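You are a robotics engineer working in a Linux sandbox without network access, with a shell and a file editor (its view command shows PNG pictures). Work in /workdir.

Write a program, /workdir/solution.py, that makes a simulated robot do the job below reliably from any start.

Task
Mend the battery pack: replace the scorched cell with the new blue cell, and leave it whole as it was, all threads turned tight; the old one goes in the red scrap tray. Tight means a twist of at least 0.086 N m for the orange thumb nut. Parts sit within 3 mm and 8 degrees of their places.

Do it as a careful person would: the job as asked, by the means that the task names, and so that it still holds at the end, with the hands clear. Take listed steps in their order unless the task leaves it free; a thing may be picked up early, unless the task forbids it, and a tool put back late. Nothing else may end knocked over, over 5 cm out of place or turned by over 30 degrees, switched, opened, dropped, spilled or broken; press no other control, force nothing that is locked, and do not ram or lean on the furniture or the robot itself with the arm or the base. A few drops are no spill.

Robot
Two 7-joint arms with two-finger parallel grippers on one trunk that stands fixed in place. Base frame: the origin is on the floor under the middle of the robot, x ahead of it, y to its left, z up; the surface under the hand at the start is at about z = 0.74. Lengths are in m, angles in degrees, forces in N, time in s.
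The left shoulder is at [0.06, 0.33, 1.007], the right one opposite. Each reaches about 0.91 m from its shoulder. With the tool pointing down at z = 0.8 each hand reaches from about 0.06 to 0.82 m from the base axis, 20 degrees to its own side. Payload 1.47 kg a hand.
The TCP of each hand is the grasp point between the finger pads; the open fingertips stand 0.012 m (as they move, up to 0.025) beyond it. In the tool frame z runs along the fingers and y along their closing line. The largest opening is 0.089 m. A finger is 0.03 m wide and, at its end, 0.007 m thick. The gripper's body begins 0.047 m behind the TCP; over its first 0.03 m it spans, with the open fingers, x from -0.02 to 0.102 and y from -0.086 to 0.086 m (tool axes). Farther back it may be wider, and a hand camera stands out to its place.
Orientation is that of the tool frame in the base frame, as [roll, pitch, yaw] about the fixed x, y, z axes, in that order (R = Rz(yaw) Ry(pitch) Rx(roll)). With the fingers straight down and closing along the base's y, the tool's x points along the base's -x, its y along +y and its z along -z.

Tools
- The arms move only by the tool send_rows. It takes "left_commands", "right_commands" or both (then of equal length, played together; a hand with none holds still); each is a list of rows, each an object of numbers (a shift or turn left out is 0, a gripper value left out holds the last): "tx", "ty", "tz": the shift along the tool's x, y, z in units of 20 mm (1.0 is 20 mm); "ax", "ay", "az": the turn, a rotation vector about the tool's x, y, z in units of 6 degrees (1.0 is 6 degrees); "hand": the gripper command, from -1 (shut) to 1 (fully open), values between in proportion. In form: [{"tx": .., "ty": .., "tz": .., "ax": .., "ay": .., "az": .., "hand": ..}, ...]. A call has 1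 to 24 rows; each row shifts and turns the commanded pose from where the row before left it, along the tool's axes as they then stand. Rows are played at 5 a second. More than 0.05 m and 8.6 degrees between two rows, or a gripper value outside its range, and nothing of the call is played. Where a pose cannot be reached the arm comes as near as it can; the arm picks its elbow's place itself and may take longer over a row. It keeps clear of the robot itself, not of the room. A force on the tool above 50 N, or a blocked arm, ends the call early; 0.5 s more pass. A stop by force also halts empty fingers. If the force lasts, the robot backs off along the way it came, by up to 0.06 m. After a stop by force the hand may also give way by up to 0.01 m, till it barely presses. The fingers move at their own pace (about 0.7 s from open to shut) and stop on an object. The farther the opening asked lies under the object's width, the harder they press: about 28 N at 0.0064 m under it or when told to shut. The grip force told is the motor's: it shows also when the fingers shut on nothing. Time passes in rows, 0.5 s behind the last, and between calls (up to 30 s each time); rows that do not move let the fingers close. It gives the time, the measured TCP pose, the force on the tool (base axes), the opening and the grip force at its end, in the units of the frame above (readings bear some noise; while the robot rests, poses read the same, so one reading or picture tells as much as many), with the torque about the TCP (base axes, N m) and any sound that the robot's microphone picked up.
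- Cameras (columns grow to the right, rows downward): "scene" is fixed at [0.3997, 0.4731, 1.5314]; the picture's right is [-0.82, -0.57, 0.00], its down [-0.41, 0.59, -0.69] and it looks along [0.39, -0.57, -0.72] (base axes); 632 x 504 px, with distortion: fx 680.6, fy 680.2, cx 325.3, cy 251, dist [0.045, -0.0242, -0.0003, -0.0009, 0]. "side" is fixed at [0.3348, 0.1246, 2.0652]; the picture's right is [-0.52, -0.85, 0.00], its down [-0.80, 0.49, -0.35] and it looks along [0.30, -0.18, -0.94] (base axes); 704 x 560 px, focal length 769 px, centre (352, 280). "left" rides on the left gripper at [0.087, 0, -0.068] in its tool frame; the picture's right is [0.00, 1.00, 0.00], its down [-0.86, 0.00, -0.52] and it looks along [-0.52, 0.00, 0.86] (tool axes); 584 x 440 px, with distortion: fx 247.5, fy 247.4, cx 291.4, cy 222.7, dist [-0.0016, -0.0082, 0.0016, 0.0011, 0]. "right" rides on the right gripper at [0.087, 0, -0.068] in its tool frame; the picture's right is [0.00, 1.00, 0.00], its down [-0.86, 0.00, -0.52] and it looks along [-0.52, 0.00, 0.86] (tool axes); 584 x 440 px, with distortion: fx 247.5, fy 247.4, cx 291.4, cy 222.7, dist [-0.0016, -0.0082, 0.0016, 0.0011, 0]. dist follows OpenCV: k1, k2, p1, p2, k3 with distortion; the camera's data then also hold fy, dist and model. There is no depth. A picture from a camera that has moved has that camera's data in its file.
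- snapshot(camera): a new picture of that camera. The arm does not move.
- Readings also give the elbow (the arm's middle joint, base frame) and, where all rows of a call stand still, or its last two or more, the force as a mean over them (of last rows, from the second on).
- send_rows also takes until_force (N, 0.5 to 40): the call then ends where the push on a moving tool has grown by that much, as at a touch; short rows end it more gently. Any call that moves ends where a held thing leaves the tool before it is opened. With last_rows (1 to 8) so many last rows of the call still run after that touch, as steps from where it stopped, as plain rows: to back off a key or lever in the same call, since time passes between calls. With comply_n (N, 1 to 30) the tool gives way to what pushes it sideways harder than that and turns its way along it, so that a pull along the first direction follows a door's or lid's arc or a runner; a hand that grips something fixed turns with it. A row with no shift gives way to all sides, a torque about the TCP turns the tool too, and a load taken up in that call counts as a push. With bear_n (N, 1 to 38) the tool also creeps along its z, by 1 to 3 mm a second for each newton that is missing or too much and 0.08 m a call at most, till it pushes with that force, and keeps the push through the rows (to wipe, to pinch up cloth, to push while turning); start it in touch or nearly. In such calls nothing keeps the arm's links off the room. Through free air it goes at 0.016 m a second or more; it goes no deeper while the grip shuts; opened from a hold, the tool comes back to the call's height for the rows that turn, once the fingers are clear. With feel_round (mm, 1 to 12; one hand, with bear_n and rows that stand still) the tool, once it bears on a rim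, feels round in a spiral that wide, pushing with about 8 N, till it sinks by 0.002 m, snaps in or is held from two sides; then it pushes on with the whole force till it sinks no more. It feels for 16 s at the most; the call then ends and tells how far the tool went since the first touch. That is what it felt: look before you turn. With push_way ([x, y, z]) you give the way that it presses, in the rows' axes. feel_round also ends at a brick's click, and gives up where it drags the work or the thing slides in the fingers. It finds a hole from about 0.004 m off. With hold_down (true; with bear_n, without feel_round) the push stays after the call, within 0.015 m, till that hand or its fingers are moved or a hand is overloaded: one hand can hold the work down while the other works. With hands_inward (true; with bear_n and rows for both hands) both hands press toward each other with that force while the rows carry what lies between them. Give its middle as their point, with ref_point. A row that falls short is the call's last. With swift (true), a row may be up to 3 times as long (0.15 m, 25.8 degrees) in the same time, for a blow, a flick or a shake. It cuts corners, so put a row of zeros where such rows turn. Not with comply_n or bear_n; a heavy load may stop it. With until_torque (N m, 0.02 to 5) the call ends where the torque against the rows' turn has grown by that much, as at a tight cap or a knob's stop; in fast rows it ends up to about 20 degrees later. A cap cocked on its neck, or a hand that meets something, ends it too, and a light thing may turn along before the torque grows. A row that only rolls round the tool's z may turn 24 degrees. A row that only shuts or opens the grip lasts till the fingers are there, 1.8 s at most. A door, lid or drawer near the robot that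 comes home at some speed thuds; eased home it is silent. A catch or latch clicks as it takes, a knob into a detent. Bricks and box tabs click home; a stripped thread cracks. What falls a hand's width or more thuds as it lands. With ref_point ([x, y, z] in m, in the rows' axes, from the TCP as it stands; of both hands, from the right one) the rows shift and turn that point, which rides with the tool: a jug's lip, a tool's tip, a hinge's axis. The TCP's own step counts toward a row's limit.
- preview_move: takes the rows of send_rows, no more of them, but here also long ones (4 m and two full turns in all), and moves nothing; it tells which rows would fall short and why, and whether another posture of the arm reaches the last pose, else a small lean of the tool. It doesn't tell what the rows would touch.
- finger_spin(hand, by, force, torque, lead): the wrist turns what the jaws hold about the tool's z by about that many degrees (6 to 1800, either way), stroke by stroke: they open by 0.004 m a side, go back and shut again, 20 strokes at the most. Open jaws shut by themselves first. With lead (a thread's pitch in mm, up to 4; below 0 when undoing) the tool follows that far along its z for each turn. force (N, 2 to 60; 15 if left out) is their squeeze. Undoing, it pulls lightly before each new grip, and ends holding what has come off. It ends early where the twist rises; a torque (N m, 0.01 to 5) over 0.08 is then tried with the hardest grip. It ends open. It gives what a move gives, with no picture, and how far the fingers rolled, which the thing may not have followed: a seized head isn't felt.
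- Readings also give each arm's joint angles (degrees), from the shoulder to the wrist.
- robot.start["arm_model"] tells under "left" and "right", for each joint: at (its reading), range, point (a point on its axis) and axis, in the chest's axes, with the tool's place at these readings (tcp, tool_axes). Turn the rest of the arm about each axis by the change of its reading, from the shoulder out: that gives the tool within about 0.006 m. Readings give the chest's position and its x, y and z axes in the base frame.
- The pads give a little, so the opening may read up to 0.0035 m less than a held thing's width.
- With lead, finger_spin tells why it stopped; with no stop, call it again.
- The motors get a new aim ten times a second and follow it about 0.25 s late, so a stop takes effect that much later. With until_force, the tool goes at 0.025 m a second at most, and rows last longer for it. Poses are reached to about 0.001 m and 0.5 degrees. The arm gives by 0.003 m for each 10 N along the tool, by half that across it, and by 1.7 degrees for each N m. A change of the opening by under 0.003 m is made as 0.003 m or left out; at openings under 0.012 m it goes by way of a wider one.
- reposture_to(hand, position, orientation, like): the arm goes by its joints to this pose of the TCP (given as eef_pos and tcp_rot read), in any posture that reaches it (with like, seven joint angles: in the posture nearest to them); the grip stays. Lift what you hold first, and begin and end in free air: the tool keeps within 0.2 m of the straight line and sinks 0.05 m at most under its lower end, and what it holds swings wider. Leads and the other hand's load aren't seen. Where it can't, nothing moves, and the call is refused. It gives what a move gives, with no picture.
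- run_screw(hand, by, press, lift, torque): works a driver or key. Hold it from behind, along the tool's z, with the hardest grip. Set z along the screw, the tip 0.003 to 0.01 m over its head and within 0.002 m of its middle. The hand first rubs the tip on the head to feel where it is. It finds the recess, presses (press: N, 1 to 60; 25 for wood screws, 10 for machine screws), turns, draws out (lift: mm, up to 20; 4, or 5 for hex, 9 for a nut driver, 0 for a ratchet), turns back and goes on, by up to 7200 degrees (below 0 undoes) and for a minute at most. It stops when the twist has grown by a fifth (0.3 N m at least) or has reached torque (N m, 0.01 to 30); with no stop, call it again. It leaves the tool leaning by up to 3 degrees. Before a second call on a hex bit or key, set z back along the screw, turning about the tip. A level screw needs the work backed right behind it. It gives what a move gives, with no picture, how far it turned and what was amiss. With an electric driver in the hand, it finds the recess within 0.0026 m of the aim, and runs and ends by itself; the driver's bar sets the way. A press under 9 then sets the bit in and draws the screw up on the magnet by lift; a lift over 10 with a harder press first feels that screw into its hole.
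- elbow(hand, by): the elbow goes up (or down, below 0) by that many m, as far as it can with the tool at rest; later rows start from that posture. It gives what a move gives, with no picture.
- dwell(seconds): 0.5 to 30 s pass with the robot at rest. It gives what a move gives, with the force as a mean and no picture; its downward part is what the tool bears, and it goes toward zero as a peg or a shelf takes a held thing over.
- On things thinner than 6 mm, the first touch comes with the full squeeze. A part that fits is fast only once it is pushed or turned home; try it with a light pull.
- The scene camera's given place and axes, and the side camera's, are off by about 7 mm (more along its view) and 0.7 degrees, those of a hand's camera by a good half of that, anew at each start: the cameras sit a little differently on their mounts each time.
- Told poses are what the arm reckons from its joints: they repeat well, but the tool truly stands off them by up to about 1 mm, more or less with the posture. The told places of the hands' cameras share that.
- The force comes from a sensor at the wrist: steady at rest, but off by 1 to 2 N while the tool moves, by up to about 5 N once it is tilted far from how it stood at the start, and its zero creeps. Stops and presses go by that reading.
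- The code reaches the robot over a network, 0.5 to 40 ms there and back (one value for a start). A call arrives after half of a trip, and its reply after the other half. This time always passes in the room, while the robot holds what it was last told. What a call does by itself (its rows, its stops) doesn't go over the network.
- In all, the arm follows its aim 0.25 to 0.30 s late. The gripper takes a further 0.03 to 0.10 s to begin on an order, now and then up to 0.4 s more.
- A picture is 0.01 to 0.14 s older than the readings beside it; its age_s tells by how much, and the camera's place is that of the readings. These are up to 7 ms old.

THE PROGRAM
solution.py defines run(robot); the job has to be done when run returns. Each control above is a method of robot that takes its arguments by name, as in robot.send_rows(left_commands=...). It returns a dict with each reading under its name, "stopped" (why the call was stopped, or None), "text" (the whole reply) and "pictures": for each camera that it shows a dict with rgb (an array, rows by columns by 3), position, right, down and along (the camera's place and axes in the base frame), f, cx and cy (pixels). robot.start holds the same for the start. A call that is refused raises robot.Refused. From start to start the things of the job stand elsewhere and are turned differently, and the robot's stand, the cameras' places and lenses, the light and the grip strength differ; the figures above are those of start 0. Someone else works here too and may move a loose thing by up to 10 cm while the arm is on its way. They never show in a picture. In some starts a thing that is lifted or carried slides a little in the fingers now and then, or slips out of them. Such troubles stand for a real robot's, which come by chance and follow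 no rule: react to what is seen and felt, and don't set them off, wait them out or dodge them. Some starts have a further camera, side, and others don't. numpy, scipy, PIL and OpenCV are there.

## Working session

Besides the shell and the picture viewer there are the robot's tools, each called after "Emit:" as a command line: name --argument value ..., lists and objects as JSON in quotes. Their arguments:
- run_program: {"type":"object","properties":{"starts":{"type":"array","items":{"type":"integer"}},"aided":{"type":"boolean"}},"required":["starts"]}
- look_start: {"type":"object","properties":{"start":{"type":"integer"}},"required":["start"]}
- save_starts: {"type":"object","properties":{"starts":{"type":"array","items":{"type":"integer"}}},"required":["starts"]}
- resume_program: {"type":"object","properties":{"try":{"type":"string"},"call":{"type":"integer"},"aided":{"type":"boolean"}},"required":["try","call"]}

Start 0 reads:
time: 0.0
left_eef_pos: [0.4257, 0.1813, 1.056]
left_tcp_rot: [-179.9, 0.0, -179.9]
left_contact_force: [0.0, 0.0, 0.0]
left_moment: [0.0, 0.0, 0.0]
left_gripper_width: 0.0889
left_grip_force: 0.1
left_joint angles: [39.1, -17.1, -14.6, 119.2, -4.3, 77.3, -153.9]
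left_elbow: [0.0391, 0.364, 1.302]
right_eef_pos: [0.3568, -0.1616, 1.1343]
right_tcp_rot: [180.0, 0.0, -180.0]
right_contact_force: [0.0, 0.0, 0.0]
right_moment: [0.0, 0.0, 0.0]
right_gripper_width: 0.0889
right_grip_force: 0.1
right_joint angles: [65.1, -28.4, -25.1, 113.0, -11.6, 93.0, -137.9]
right_elbow: [0.0388, -0.428, 1.2871]
chest position: [-0.0, -0.0002, 1.0069]
chest axes: [[1.0, 0.0, 0.0], [0.0, 1.0, 0.0], [0.0, 0.0, 1.0]]
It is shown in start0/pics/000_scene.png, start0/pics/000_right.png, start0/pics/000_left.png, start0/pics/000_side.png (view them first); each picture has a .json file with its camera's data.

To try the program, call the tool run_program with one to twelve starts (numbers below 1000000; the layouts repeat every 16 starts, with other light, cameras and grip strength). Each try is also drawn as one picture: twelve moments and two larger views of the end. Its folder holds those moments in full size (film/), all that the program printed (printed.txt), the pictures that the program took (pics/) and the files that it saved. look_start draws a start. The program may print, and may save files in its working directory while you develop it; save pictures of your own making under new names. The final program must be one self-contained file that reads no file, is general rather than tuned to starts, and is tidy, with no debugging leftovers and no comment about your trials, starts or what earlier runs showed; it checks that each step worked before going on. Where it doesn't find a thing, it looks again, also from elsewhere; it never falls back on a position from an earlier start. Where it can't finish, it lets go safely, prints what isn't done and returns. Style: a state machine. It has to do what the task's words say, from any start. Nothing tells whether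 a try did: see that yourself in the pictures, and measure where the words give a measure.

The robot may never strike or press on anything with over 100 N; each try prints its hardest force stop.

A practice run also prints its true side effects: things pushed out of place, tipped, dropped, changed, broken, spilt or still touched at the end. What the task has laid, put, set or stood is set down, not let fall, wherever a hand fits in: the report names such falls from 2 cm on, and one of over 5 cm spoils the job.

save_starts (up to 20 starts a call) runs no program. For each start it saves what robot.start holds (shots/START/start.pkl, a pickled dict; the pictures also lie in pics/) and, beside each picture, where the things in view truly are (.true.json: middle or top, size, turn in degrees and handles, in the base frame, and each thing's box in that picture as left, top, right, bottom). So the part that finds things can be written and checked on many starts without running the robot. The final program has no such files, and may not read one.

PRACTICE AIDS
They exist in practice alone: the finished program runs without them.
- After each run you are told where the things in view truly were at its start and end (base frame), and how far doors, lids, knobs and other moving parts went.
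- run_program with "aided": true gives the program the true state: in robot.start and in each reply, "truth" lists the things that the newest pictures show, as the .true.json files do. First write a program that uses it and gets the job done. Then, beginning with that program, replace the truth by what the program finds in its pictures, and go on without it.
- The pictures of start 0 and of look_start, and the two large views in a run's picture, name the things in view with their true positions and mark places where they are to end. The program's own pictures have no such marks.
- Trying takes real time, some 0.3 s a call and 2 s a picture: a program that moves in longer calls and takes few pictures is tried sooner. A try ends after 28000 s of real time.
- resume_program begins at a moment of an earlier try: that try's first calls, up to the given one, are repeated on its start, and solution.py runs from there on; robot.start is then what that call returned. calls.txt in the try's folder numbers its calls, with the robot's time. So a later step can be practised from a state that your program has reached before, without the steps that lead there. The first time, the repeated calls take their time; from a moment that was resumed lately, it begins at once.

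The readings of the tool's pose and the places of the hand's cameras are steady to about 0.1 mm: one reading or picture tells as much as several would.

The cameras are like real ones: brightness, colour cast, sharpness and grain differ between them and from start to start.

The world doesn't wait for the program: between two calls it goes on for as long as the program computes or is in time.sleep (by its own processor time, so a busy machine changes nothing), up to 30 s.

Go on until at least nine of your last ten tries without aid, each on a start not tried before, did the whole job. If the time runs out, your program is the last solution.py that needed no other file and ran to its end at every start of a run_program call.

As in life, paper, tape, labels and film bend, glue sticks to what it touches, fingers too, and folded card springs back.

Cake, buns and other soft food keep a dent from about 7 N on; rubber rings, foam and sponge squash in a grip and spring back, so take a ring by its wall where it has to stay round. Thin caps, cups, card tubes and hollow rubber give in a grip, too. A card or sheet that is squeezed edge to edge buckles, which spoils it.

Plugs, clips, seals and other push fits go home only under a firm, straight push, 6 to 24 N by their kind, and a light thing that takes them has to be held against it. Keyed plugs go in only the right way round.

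```bash
cd /workdir; ls -laR . | head -50; cat start0/pics/*.json; nproc; python3 -c "import cv2, scipy, numpy, sys; print(cv2.__version__, scipy.__version__, numpy.__version__, sys.version)"
```

```text
.:
total 16
drwxr-xr-x  4 agent agent 4096 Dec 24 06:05 .
drwxr-xr-x 22 root  root  4096 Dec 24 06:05 ..
drwxr-xr-x  2 agent agent 4096 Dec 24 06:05 pics
drwxr-xr-x  3 agent agent 4096 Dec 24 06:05 start0

./pics:
total 8
drwxr-xr-x 2 agent agent 4096 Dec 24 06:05 .
drwxr-xr-x 4 agent agent 4096 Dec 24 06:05 ..

./start0:
total 12
drwxr-xr-x 3 agent agent 4096 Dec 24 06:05 .
drwxr-xr-x 4 agent agent 4096 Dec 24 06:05 ..
drwxr-xr-x 2 agent agent 4096 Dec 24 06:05 pics

./start0/pics:
total 1740
drwxr-xr-x 2 agent agent   4096 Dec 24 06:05 .
drwxr-xr-x 3 agent agent   4096 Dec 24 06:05 ..
-rw-r--r-- 1 agent agent    274 Jan  1  1970 000_left.json
-rw-r--r-- 1 agent agent 347418 Jan  1  1970 000_left.png
-rw-r--r-- 1 agent agent    275 Jan  1  1970 000_right.json
-rw-r--r-- 1 agent agent 368919 Jan  1  1970 000_right.png
-rw-r--r-- 1 agent agent    277 Jan  1  1970 000_scene.json
-rw-r--r-- 1 agent agent 467444 Jan  1  1970 000_scene.png
-rw-r--r-- 1 agent agent    199 Jan  1  1970 000_side.json
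-rw-r--r-- 1 agent agent 564827 Jan  1  1970 000_side.png
{"position": [0.3382, 0.181, 1.1228], "right": [-0.0021, 1.0, -0.0005], "down": [0.8555, 0.0021, 0.5178], "along": [0.5178, 0.0006, -0.8555], "f": 247.5, "cx": 291.4, "cy": 222.7, "fy": 247.4, "dist": [-0.0016, -0.0082, 0.0016, 0.0011, 0], "model": "radial", "age_s": 0.053}{"position": [0.2706, -0.1609, 1.2031], "right": [-0.0002, 1.0, 0.0011], "down": [0.8555, -0.0003, 0.5177], "along": [0.5177, 0.001, -0.8555], "f": 247.5, "cx": 291.4, "cy": 222.7, "fy": 247.4, "dist": [-0.0016, -0.0082, 0.0016, 0.0011, 0], "model": "radial", "age_s": 0.042}{"position": [0.3997, 0.4731, 1.5314], "right": [-0.8224, -0.569, 0.0], "down": [-0.4097, 0.5922, -0.6939], "along": [0.3948, -0.5706, -0.7201], "f": 680.6, "cx": 325.3, "cy": 251.0, "fy": 680.2, "dist": [0.045, -0.0242, -0.0003, -0.0009, 0], "model": "radial", "age_s": 0.026}{"position": [0.3348, 0.1246, 2.0652], "right": [-0.5197, -0.8544, 0.0], "down": [-0.8002, 0.4867, -0.3506], "along": [0.2995, -0.1822, -0.9365], "f": 769.3, "cx": 352.0, "cy": 280.0, "age_s": 0.033}2
4.12.0 1.16.1 2.3.5 3.13.15 (main, Aug  5 2026, 12:25:43) [GCC 15.3.0]
```

View /workdir/start0/pics/000_scene.png

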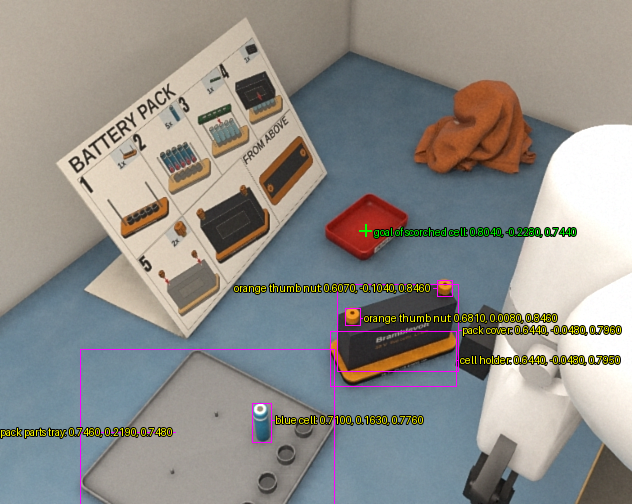

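View /workdir/start0/pics/000_right.png

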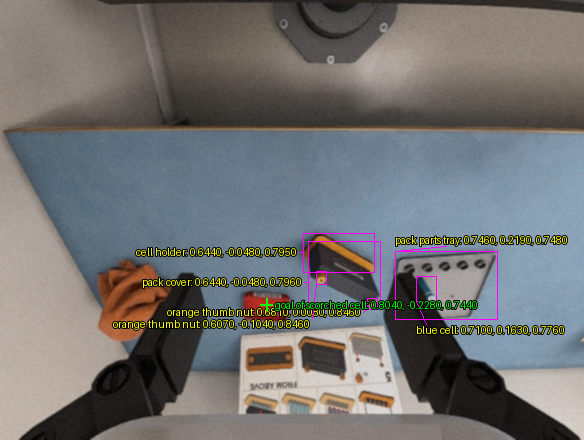

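View /workdir/start0/pics/000_left.png

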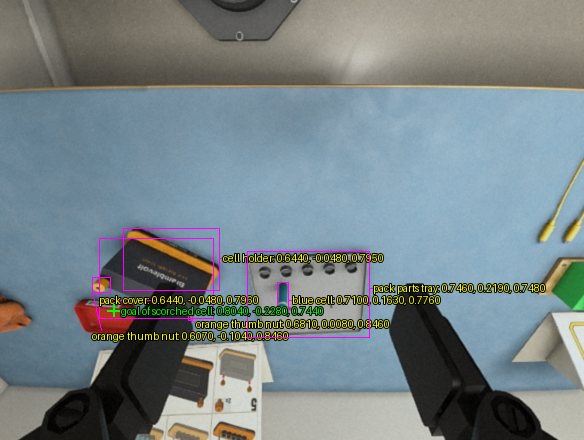

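View /workdir/start0/pics/000_side.png

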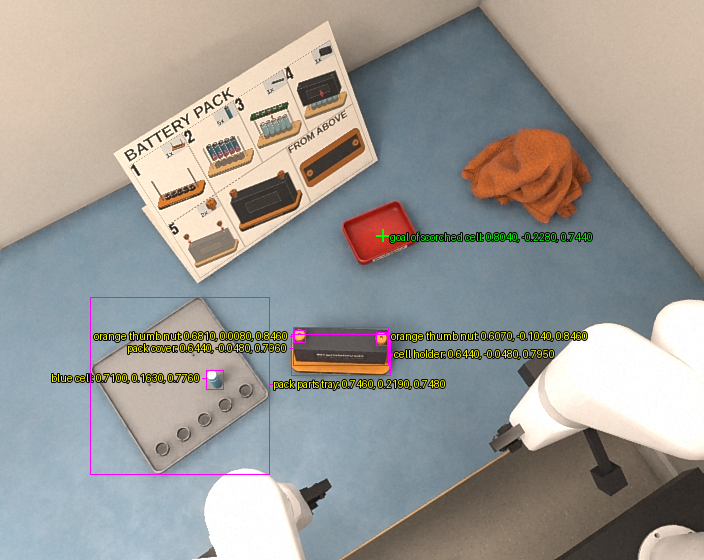

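Emit:
save_starts --starts '[0,1,2,3,4,5,6,7,8,9,10,11,12,13,14,15]'

```text
shots/0: start.pkl, pics/000_scene.true.json, pics/000_right.true.json, pics/000_left.true.json, pics/000_side.true.json
shots/1: start.pkl, pics/000_scene.true.json, pics/000_right.true.json, pics/000_left.true.json, pics/000_side.true.json
shots/2: start.pkl, pics/000_scene.true.json, pics/000_right.true.json, pics/000_left.true.json, pics/000_side.true.json
shots/3: start.pkl, pics/000_scene.true.json, pics/000_right.true.json, pics/000_left.true.json, pics/000_side.true.json
shots/4: start.pkl, pics/000_scene.true.json, pics/000_right.true.json, pics/000_left.true.json, pics/000_side.true.json
shots/5: start.pkl, pics/000_scene.true.json, pics/000_right.true.json, pics/000_left.true.json, pics/000_side.true.json
shots/6: start.pkl, pics/000_scene.true.json, pics/000_right.true.json, pics/000_left.true.json, pics/000_side.true.json
shots/7: start.pkl, pics/000_scene.true.json, pics/000_right.true.json, pics/000_left.true.json, pics/000_side.true.json
shots/8: start.pkl, pics/000_scene.true.json, pics/000_right.true.json, pics/000_left.true.json, pics/000_side.true.json
shots/9: start.pkl, pics/000_scene.true.json, pics/000_right.true.json, pics/000_left.true.json, pics/000_side.true.json
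shots/10: start.pkl, pics/000_scene.true.json, pics/000_right.true.json, pics/000_left.true.json, pics/000_side.true.json
shots/11: start.pkl, pics/000_scene.true.json, pics/000_right.true.json, pics/000_left.true.json, pics/000_side.true.json
shots/12: start.pkl, pics/000_scene.true.json, pics/000_right.true.json, pics/000_left.true.json, pics/000_side.true.json
shots/13: start.pkl, pics/000_scene.true.json, pics/000_right.true.json, pics/000_left.true.json, pics/000_side.true.json
shots/14: start.pkl, pics/000_scene.true.json, pics/000_right.true.json, pics/000_left.true.json, pics/000_side.true.json
shots/15: start.pkl, pics/000_scene.true.json, pics/000_right.true.json, pics/000_left.true.json, pics/000_side.true.json
```

```bash
cd /workdir; ls -R shots | head -40; cat shots/0/pics/*scene*.true.json
```

```text
shots:
0
1
10
11
12
13
14
15
2
3
4
5
6
7
8
9

shots/0:
pics
start.pkl

shots/0/pics:
000_left.json
000_left.png
000_left.true.json
000_right.json
000_right.png
000_right.true.json
000_scene.json
000_scene.png
000_scene.true.json
000_side.json
000_side.png
000_side.true.json

shots/1:
pics
start.pkl

{"time_s": 0.0, "things": [{"name": "cell holder", "centre": [0.644, -0.048, 0.795], "size": [0.172, 0.072, 0.111], "yaw": -123.0, "tilt": 0, "foot_top_z": [0.74, 0.851], "box": [330, 331, 456, 386]}, {"name": "blue cell", "centre": [0.71, 0.163, 0.776], "size": [0.018, 0.018, 0.065], "yaw": 50.0, "tilt": 0, "foot_top_z": [0.744, 0.809], "box": [252, 403, 271, 442]}, {"name": "pack cover", "centre": [0.644, -0.048, 0.796], "size": [0.156, 0.039, 0.08], "yaw": -123.0, "tilt": 0, "foot_top_z": [0.756, 0.836], "box": [337, 284, 458, 371]}, {"name": "orange thumb nut", "centre": [0.681, 0.008, 0.846], "size": [0.018, 0.018, 0.02], "yaw": -123.0, "tilt": 0, "foot_top_z":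 [0.836, 0.856], "box": [345, 308, 360, 325]}, {"name": "orange thumb nut", "centre": [0.607, -0.104, 0.846], "size": [0.018, 0.018, 0.02], "yaw": -123.0, "tilt": 0, "foot_top_z": [0.836, 0.856], "box": [437, 280, 452, 296]}, {"name": "red scrap tray", "top": [0.804, -0.228, 0.744], "size": [0.114, 0.084], "yaw": -97.0}, {"name": "pack parts tray", "centre": [0.746, 0.219, 0.748], "size": [0.23, 0.23, 0.016], "yaw": -85.0, "tilt": 0, "foot_top_z": [0.74, 0.756], "box": [80, 349, 334, 511]}]}
```

```bash
cd /workdir; mkdir -p tmp; cat > tmp/a.py <<'E'
import pickle, json, numpy as np, cv2, glob
ims=[]
for s in range(16):
    d=pickle.load(open(f'shots/{s}/start.pkl','rb'))
    if s==0:
        for k,v in d.items():
            if k!='pictures': print(k, v)
        print({k:{a:(b if a!='rgb' else b.shape) for a,b in v.items()} for k,v in d['pictures'].items()})
    print('---',s, list(d['pictures']), d['left_eef_pos'], d['right_eef_pos'], d['pictures']['scene']['position'], d['pictures']['scene']['rgb'].shape, d['pictures']['left']['rgb'].shape, d['pictures']['left']['f'])
    seen={}
    for f in glob.glob(f'shots/{s}/pics/*.true.json'):
        for t in json.load(open(f))['things']:
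            seen[(t['name'],str(t.get('centre',t.get('top'))))]=t
    for t in seen.values(): print('   ',t['name'],t.get('centre',t.get('top')),t['size'],t['yaw'])
    ims.append(cv2.resize(d['pictures']['scene']['rgb'],(632,504))[:,:,::-1])
for k in range(4):
    cv2.imwrite(f'tmp/sc{k}.png',np.vstack([np.hstack(ims[4*k:4*k+2]),np.hstack(ims[4*k+2:4*k+4])]))
im=cv2.imread('shots/0/pics/000_scene.png')
cv2.imwrite('tmp/z.png',cv2.resize(im[10:340,50:340],None,fx=4,fy=4,interpolation=cv2.INTER_CUBIC))
E
python3 tmp/a.py
```

```text
stopped None
text time: 0.0
left_eef_pos: [0.4257, 0.1813, 1.056]
left_tcp_rot: [-179.9, 0.0, -179.9]
left_contact_force: [0.0, 0.0, 0.0]
left_moment: [0.0, 0.0, 0.0]
left_gripper_width: 0.0889
left_grip_force: 0.1
left_joint angles: [39.1, -17.1, -14.6, 119.2, -4.3, 77.3, -153.9]
left_elbow: [0.0391, 0.364, 1.302]
right_eef_pos: [0.3568, -0.1616, 1.1343]
right_tcp_rot: [180.0, 0.0, -180.0]
right_contact_force: [0.0, 0.0, 0.0]
right_moment: [0.0, 0.0, 0.0]
right_gripper_width: 0.0889
right_grip_force: 0.1
right_joint angles: [65.1, -28.4, -25.1, 113.0, -11.6, 93.0, -137.9]
right_elbow: [0.0388, -0.428, 1.2871]
chest position: [-0.0, -0.0002, 1.0069]
chest axes: [[1.0, 0.0, 0.0], [0.0, 1.0, 0.0], [0.0, 0.0, 1.0]]
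time 0.0
left_eef_pos [0.4257, 0.1813, 1.056]
left_tcp_rot [-179.9, 0.0, -179.9]
left_contact_force [0.0, 0.0, 0.0]
left_moment [0.0, 0.0, 0.0]
left_gripper_width 0.0889
left_grip_force 0.1
left_joint angles [39.1, -17.1, -14.6, 119.2, -4.3, 77.3, -153.9]
left_elbow [0.0391, 0.364, 1.302]
right_eef_pos [0.3568, -0.1616, 1.1343]
right_tcp_rot [180.0, 0.0, -180.0]
right_contact_force [0.0, 0.0, 0.0]
right_moment [0.0, 0.0, 0.0]
right_gripper_width 0.0889
right_grip_force 0.1
right_joint angles [65.1, -28.4, -25.1, 113.0, -11.6, 93.0, -137.9]
right_elbow [0.0388, -0.428, 1.2871]
chest position [-0.0, -0.0002, 1.0069]
chest axes [[1.0, 0.0, 0.0], [0.0, 1.0, 0.0], [0.0, 0.0, 1.0]]
arm_model {'left': {'at': [39.11, -17.06, -14.62, 119.19, -4.28, 77.33, -153.86], 'range': [[-175.0, 175.0], [-116.0, 118.0], [-175.0, 175.0], [-3.0, 181.0], [-175.0, 175.0], [-95.0, 178.0], [-175.0, 175.0]], 'point': [[0.06, 0.33, 0.0], [0.06, 0.33, 0.0], [-0.0067, 0.3842, 0.2801], [0.0393, 0.3639, 0.295], [0.3573, 0.2149, 0.2956], [0.3573, 0.2149, 0.2956], [0.4257, 0.1814, 0.1987]], 'axis': [[0.0, 0.0, -1.0], [0.6308, 0.776, 0.0], [0.2277, -0.1851, -0.956], [0.4231, 0.9031, -0.0741], [-0.8767, 0.4287, 0.2183], [0.439, 0.8985, -0.0013], [-0.0004, 0.0016, 1.0]], 'slides': [False, False, False, False, False, False, False], 'tcp': [0.4257, 0.1812, 0.0489], 'tool_axes': [[-1.0, -0.0017, -0.0004], [-0.0017, 1.0, -0.0016], [0.0004, -0.0016, -1.0]]}, 'right': {'at': [65.11, -28.42, -25.06, 113.03, -11.64, 93.0, -137.85], 'range': [[-175.0, 175.0], [-116.0, 118.0], [-175.0, 175.0], [-3.0, 181.0], [-175.0, 175.0], [-95.0, 178.0], [-175.0, 175.0]], 'point': [[0.06, -0.33, 0.0], [0.06, -0.33, 0.0], [0.0013, -0.4565, 0.2577], [0.0391, -0.4279, 0.2803], [0.3003, -0.2127, 0.3742], [0.3003, -0.2127, 0.3742], [0.3567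, -0.1617, 0.2772]], 'axis': [[0.0, 0.0, 1.0], [-0.9071, 0.4209, 0.0], [-0.2003, -0.4317, 0.8795], [-0.6649, 0.7192, 0.2016], [0.7406, 0.6699, 0.0527], [-0.6708, 0.7416, 0.0], [0.0002, 0.0002, -1.0]], 'slides': [False, False, False, False, False, False, False], 'tcp': [0.3567, -0.1617, 0.1274], 'tool_axes': [[-1.0, 0.0003, -0.0002], [0.0003, 1.0, 0.0002], [0.0002, 0.0002, -1.0]]}}
{'scene': {'position': array([0.3997, 0.4731, 1.5314]), 'right': array([-0.8224, -0.569 ,  0.    ]), 'down': array([-0.4097,  0.5922, -0.6939]), 'along': array([ 0.3948, -0.5706, -0.7201]), 'f': 680.6, 'cx': 325.3, 'cy': 251.0, 'fy': 680.2, 'dist': array([ 0.045 , -0.0242, -0.0003, -0.0009,  0.    ]), 'model': 'radial', 'age_s': 0.026, 'rgb': (504, 632, 3)}, 'right': {'position': array([ 0.2706, -0.1609,  1.2031]), 'right': array([-2.0e-04,  1.0e+00,  1.1e-03]), 'down': array([ 8.555e-01, -3.000e-04,  5.177e-01]), 'along': array([ 0.5177,  0.001 , -0.8555]), 'f': 247.5, 'cx': 291.4, 'cy': 222.7, 'fy': 247.4, 'dist': array([-0.0016, -0.0082,  0.0016,  0.0011,  0.    ]), 'model': 'radial', 'age_s': 0.042, 'rgb': (440, 584, 3)}, 'left': {'position': array([0.3382, 0.181 , 1.1228]), 'right': array([-2.1e-03,  1.0e+00, -5.0e-04]), 'down': array([0.8555, 0.0021, 0.5178]), 'along': array([ 5.178e-01,  6.000e-04, -8.555e-01]), 'f': 247.5, 'cx': 291.4, 'cy': 222.7, 'fy': 247.4, 'dist': array([-0.0016, -0.0082,  0.0016,  0.0011,  0.    ]), 'model': 'radial', 'age_s': 0.053, 'rgb': (440, 584, 3)}, 'side': {'position': array([0.3348, 0.1246, 2.0652]), 'right': array([-0.5197, -0.8544,  0.    ]), 'down': array([-0.8002,  0.4867, -0.3506]), 'along': array([ 0.2995, -0.1822, -0.9365]), 'f': 769.3, 'cx': 352.0, 'cy': 280.0, 'age_s': 0.033, 'rgb': (560, 704, 3)}}
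--- 0 ['scene', 'right', 'left', 'side'] [0.4257, 0.1813, 1.056] [0.3568, -0.1616, 1.1343] [0.3997 0.4731 1.5314] (504, 632, 3) (440, 584, 3) 247.5
    cell holder [0.644, -0.048, 0.795] [0.172, 0.072, 0.111] -123.0
    blue cell [0.71, 0.163, 0.776] [0.018, 0.018, 0.065] 50.0
    pack cover [0.644, -0.048, 0.796] [0.156, 0.039, 0.08] -123.0
    orange thumb nut [0.681, 0.008, 0.846] [0.018, 0.018, 0.02] -123.0
    orange thumb nut [0.607, -0.104, 0.846] [0.018, 0.018, 0.02] -123.0
    red scrap tray [0.804, -0.228, 0.744] [0.114, 0.084] -97.0
    pack parts tray [0.746, 0.219, 0.748] [0.23, 0.23, 0.016] -85.0
--- 1 ['scene', 'right', 'left', 'side'] [0.3841, 0.0788, 1.0542] [0.4192, -0.2785, 1.0359] [0.3954 0.5085 1.4159] (504, 632, 3) (440, 584, 3) 247.5
    cell holder [0.535, -0.096, 0.795] [0.172, 0.072, 0.111] -56.0
    blue cell [0.641, 0.099, 0.776] [0.018, 0.018, 0.065] -23.0
    pack cover [0.535, -0.096, 0.796] [0.156, 0.039, 0.08] -56.0
    orange thumb nut [0.497, -0.041, 0.846] [0.018, 0.018, 0.02] -56.0
    orange thumb nut [0.572, -0.151, 0.846] [0.018, 0.018, 0.02] -56.0
    red scrap tray [0.662, -0.282, 0.744] [0.114, 0.084] -122.0
    red scrap tray [0.662, -0.282, 0.752] [0.12, 0.09, 0.024] -122.0
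    pack parts tray [0.657, 0.184, 0.748] [0.23, 0.23, 0.016] -91.0
--- 2 ['scene', 'right', 'left', 'side'] [0.4087, 0.2176, 1.0512] [0.4427, -0.1362, 1.0553] [0.2446 0.6581 1.8267] (504, 632, 3) (440, 584, 3) 247.5
    cell holder [0.604, 0.016, 0.795] [0.172, 0.072, 0.111] -107.0
    blue cell [0.721, 0.227, 0.776] [0.018, 0.018, 0.065] -110.0
    pack cover [0.604, 0.016, 0.796] [0.156, 0.039, 0.08] -107.0
    orange thumb nut [0.623, 0.08, 0.846] [0.018, 0.018, 0.02] -107.0
    orange thumb nut [0.584, -0.048, 0.846] [0.018, 0.018, 0.02] -107.0
    red scrap tray [0.719, -0.171, 0.744] [0.114, 0.084] -54.0
    red scrap tray [0.719, -0.171, 0.752] [0.12, 0.09, 0.024] -54.0
    pack parts tray [0.699, 0.253, 0.748] [0.23, 0.23, 0.016] -85.0
--- 3 ['scene', 'right', 'left', 'side'] [0.4365, 0.1532, 1.0341] [0.4093, -0.2161, 1.0416] [ 0.8725 -0.5518  1.5037] (504, 632, 3) (440, 584, 3) 247.5
    cell holder [0.617, -0.107, 0.795] [0.172, 0.072, 0.111] -85.0
    blue cell [0.567, 0.094, 0.776] [0.018, 0.018, 0.065] -36.0
    pack cover [0.617, -0.107, 0.796] [0.156, 0.039, 0.08] -85.0
    orange thumb nut [0.611, -0.04, 0.846] [0.018, 0.018, 0.02] -85.0
    orange thumb nut [0.623, -0.173, 0.846] [0.018, 0.018, 0.02] -85.0
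    red scrap tray [0.629, -0.283, 0.744] [0.114, 0.084] -101.0
    pack parts tray [0.602, 0.152, 0.748] [0.23, 0.23, 0.016] -94.0
    red scrap tray [0.629, -0.283, 0.752] [0.12, 0.09, 0.024] -101.0
--- 4 ['scene', 'right', 'left', 'side'] [0.3912, 0.2468, 1.0518] [0.558, -0.0679, 1.0315] [0.3325 0.6106 1.4604] (504, 632, 3) (440, 584, 3) 247.5
    cell holder [0.631, 0.134, 0.795] [0.172, 0.072, 0.111] -102.0
    blue cell [0.484, 0.253, 0.772] [0.018, 0.018, 0.065] -30.0
    pack cover [0.631, 0.134, 0.796] [0.156, 0.039, 0.08] -102.0
    orange thumb nut [0.646, 0.199, 0.846] [0.018, 0.018, 0.02] -102.0
    orange thumb nut [0.617, 0.069, 0.846] [0.018, 0.018, 0.02] -102.0
    red scrap tray [0.615, -0.041, 0.744] [0.114, 0.084] -86.0
    red scrap tray [0.615, -0.041, 0.752] [0.12, 0.09, 0.024] -86.0
    pack parts tray [0.598, 0.362, 0.748] [0.23, 0.23, 0.016] -102.0Traceback (most recent call last):
  File "/workdir/tmp/a.py", line 14, in <module>
    for t in seen.values(): print('   ',t['name'],t.get('centre',t.get('top')),t['size'],t['yaw'])
                                                                               ~^^^^^^^^
KeyError: 'size'
```

View /workdir/tmp/z.png

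```text
The path /workdir/tmp/z.png does not exist. Please provide a valid path.
```

```bash
cd /workdir; sed -i "s/if s==0:/if s==-1:/; s/t\['size'\],t\['yaw'\])/t.get('size'),t.get('yaw'), '' if 'size' in t else t)/; s/for t in seen.values(): print/for t in [x for x in seen.values() if 'nut' not in x['name'] and 'cover' not in x['name'] and s>4]: print/" tmp/a.py; python3 tmp/a.py
```

```text
--- 0 ['scene', 'right', 'left', 'side'] [0.4257, 0.1813, 1.056] [0.3568, -0.1616, 1.1343] [0.3997 0.4731 1.5314] (504, 632, 3) (440, 584, 3) 247.5
--- 1 ['scene', 'right', 'left', 'side'] [0.3841, 0.0788, 1.0542] [0.4192, -0.2785, 1.0359] [0.3954 0.5085 1.4159] (504, 632, 3) (440, 584, 3) 247.5
--- 2 ['scene', 'right', 'left', 'side'] [0.4087, 0.2176, 1.0512] [0.4427, -0.1362, 1.0553] [0.2446 0.6581 1.8267] (504, 632, 3) (440, 584, 3) 247.5
--- 3 ['scene', 'right', 'left', 'side'] [0.4365, 0.1532, 1.0341] [0.4093, -0.2161, 1.0416] [ 0.8725 -0.5518  1.5037] (504, 632, 3) (440, 584, 3) 247.5
--- 4 ['scene', 'right', 'left', 'side'] [0.3912, 0.2468, 1.0518] [0.558, -0.0679, 1.0315] [0.3325 0.6106 1.4604] (504, 632, 3) (440, 584, 3) 247.5
--- 5 ['scene', 'right', 'left', 'side'] [0.3408, 0.1929, 1.1116] [0.4368, -0.153, 1.0707] [0.0712 0.8813 1.5315] (504, 632, 3) (440, 584, 3) 247.5
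    cell holder [0.655, 0.03, 0.795] [0.172, 0.072, 0.111] -76.0 
    blue cell [0.659, 0.298, 0.776] [0.018, 0.018, 0.065] 66.0 
    red scrap tray [0.699, -0.167, 0.744] [0.114, 0.084] -95.0 
    red scrap tray [0.699, -0.167, 0.752] [0.12, 0.09, 0.024] -95.0 
--- 6 ['scene', 'right', 'left', 'side'] [0.4639, 0.2132, 1.0357] [0.4226, -0.1882, 1.0619] [ 0.3478 -0.5274  1.5583] (504, 632, 3) (440, 584, 3) 247.5
    cell holder [0.571, -0.032, 0.795] [0.172, 0.072, 0.111] -128.0 
    blue cell [0.675, 0.17, 0.776] [0.018, 0.018, 0.065] 161.0 
    red scrap tray [0.677, -0.228, 0.744] [0.114, 0.084] -111.0 
    pack parts tray [0.648, 0.209, 0.748] [0.23, 0.23, 0.016] -97.0 
    red scrap tray [0.677, -0.228, 0.752] [0.12, 0.09, 0.024] -111.0 
--- 7 ['scene', 'right', 'left', 'side'] [0.4413, 0.1401, 1.0581] [0.3975, -0.2373, 1.0447] [0.2382 0.5254 1.4155] (504, 632, 3) (440, 584, 3) 247.5
    cell holder [0.516, -0.059, 0.795] [0.172, 0.072, 0.111] -91.0 
    blue cell [0.568, 0.15, 0.776] [0.018, 0.018, 0.065] 28.0 
    red scrap tray [0.62, -0.245, 0.744] [0.114, 0.084] -113.0 
    pack parts tray [0.609, 0.222, 0.748] [0.23, 0.23, 0.016] -90.0 
    red scrap tray [0.62, -0.245, 0.752] [0.12, 0.09, 0.024] -113.0 
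--- 8 ['scene', 'right', 'left', 'side'] [0.3991, 0.2345, 1.1086] [0.3867, -0.0632, 1.1168] [0.2563 0.6613 1.376 ] (504, 632, 3) (440, 584, 3) 247.5
    cell holder [0.577, 0.087, 0.795] [0.172, 0.072, 0.111] -99.0 
    blue cell [0.574, 0.304, 0.776] [0.018, 0.018, 0.065] -140.0 
    red scrap tray [0.603, -0.098, 0.744] [0.114, 0.084] 139.0 
    pack parts tray [0.606, 0.319, 0.748] [0.23, 0.23, 0.016] -93.0 
    red scrap tray [0.603, -0.098, 0.752] [0.12, 0.09, 0.024] 139.0 
--- 9 ['scene', 'right', 'left', 'side'] [0.4527, 0.0962, 1.035] [0.4119, -0.2108, 1.079] [ 0.3218 -0.6054  1.4978] (504, 632, 3) (440, 584, 3) 247.5
    cell holder [0.581, -0.067, 0.795] [0.172, 0.072, 0.111] -100.0 
    blue cell [0.622, 0.064, 0.776] [0.018, 0.018, 0.065] -71.0 
    red scrap tray [0.694, -0.251, 0.744] [0.114, 0.084] -85.0 
    pack parts tray [0.654, 0.16, 0.748] [0.23, 0.23, 0.016] -90.0 
    red scrap tray [0.694, -0.251, 0.752] [0.12, 0.09, 0.024] -85.0 
--- 10 ['scene', 'right', 'left', 'side'] [0.4445, 0.1293, 1.061] [0.404, -0.2258, 1.0572] [0.7761 0.3083 1.5839] (504, 632, 3) (440, 584, 3) 247.5
    cell holder [0.514, -0.122, 0.795] [0.172, 0.072, 0.111] -94.0 
    blue cell [0.627, 0.068, 0.776] [0.018, 0.018, 0.065] 31.0 
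    red scrap tray [0.644, -0.296, 0.744] [0.114, 0.084] -71.0 
    pack parts tray [0.604, 0.167, 0.748] [0.23, 0.23, 0.016] -90.0 
    red scrap tray [0.644, -0.296, 0.752] [0.12, 0.09, 0.024] -71.0 
--- 11 ['scene', 'right', 'left', 'side'] [0.4106, 0.2137, 1.0832] [0.4465, -0.1218, 1.0525] [0.2442 0.6558 1.3661] (504, 632, 3) (440, 584, 3) 247.5
    cell holder [0.642, 0.032, 0.795] [0.172, 0.072, 0.111] -82.0 
    blue cell [0.678, 0.343, 0.776] [0.018, 0.018, 0.065] -102.0 
    red scrap tray [0.736, -0.142, 0.744] [0.114, 0.084] -97.0 
    red scrap tray [0.736, -0.142, 0.752] [0.12, 0.09, 0.024] -97.0 
--- 12 ['scene', 'right', 'left', 'side'] [0.3833, 0.0794, 1.1223] [0.4564, -0.3283, 1.0459] [0.3817 0.4541 1.4311] (504, 632, 3) (440, 584, 3) 247.5
    cell holder [0.576, -0.088, 0.795] [0.172, 0.072, 0.111] -93.0 
    blue cell [0.501, 0.074, 0.776] [0.018, 0.018, 0.065] -37.0 
    red scrap tray [0.649, -0.269, 0.744] [0.114, 0.084] -93.0 
    red scrap tray [0.649, -0.269, 0.752] [0.12, 0.09, 0.024] -93.0 
    orange workshop t-shirt [0.609, -0.588, 0.776] None None {'name': 'orange workshop t-shirt', 'centre': [0.609, -0.588, 0.776], 'corners': [[0.509, -0.561, 0.746], [0.545, -0.688, 0.749], [0.694, -0.627, 0.75], [0.677, -0.481, 0.744]], 'top_z': 0.868, 'own_corners': [[0.614, -0.508, 0.742], [0.632, -0.584, 0.741], [0.511, -0.605, 0.741], [0.682, -0.528, 0.743]], 'lies_open': 0.17, 'neck': [0.557, -0.679, 0.742], 'box': [-16, 200, 58, 277]}
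    pack parts tray [0.602, 0.146, 0.748] [0.23, 0.23, 0.016] -89.0 
--- 13 ['scene', 'right', 'left', 'side'] [0.3394, 0.195, 1.1336] [0.4498, -0.1086, 1.0415] [0.0519 0.7558 1.8152] (504, 632, 3) (440, 584, 3) 247.5
    cell holder [0.543, 0.06, 0.795] [0.172, 0.072, 0.111] -116.0 
    blue cell [0.499, 0.368, 0.776] [0.018, 0.018, 0.065] 131.0 
    red scrap tray [0.631, -0.138, 0.744] [0.114, 0.084] -73.0 
    red scrap tray [0.631, -0.138, 0.752] [0.12, 0.09, 0.024] -73.0 
    battery pack leaflet [0.828, -0.046, 0.873] [0.42, 0.193, 0.265] -91.0 
--- 14 ['scene', 'right', 'left', 'side'] [0.4365, 0.1537, 1.0337] [0.4075, -0.2193, 1.089] [0.3241 0.6317 1.3688] (504, 632, 3) (440, 584, 3) 247.5
    cell holder [0.612, -0.008, 0.795] [0.172, 0.072, 0.111] -57.0 
    blue cell [0.633, 0.187, 0.776] [0.018, 0.018, 0.065] 177.0 
    red scrap tray [0.649, -0.192, 0.744] [0.114, 0.084] -98.0 
    pack parts tray [0.648, 0.277, 0.748] [0.23, 0.23, 0.016] -84.0 
    red scrap tray [0.649, -0.192, 0.752] [0.12, 0.09, 0.024] -98.0 
--- 15 ['scene', 'right', 'left', 'side'] [0.3782, 0.1019, 1.0922] [0.3921, -0.2456, 1.0774] [ 0.4166 -0.6196  1.5614] (504, 632, 3) (440, 584, 3) 247.5
    cell holder [0.573, -0.066, 0.795] [0.172, 0.072, 0.111] -75.0 
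    blue cell [0.669, 0.06, 0.776] [0.018, 0.018, 0.065] -38.0 
    red scrap tray [0.711, -0.279, 0.744] [0.114, 0.084] 58.0 
```

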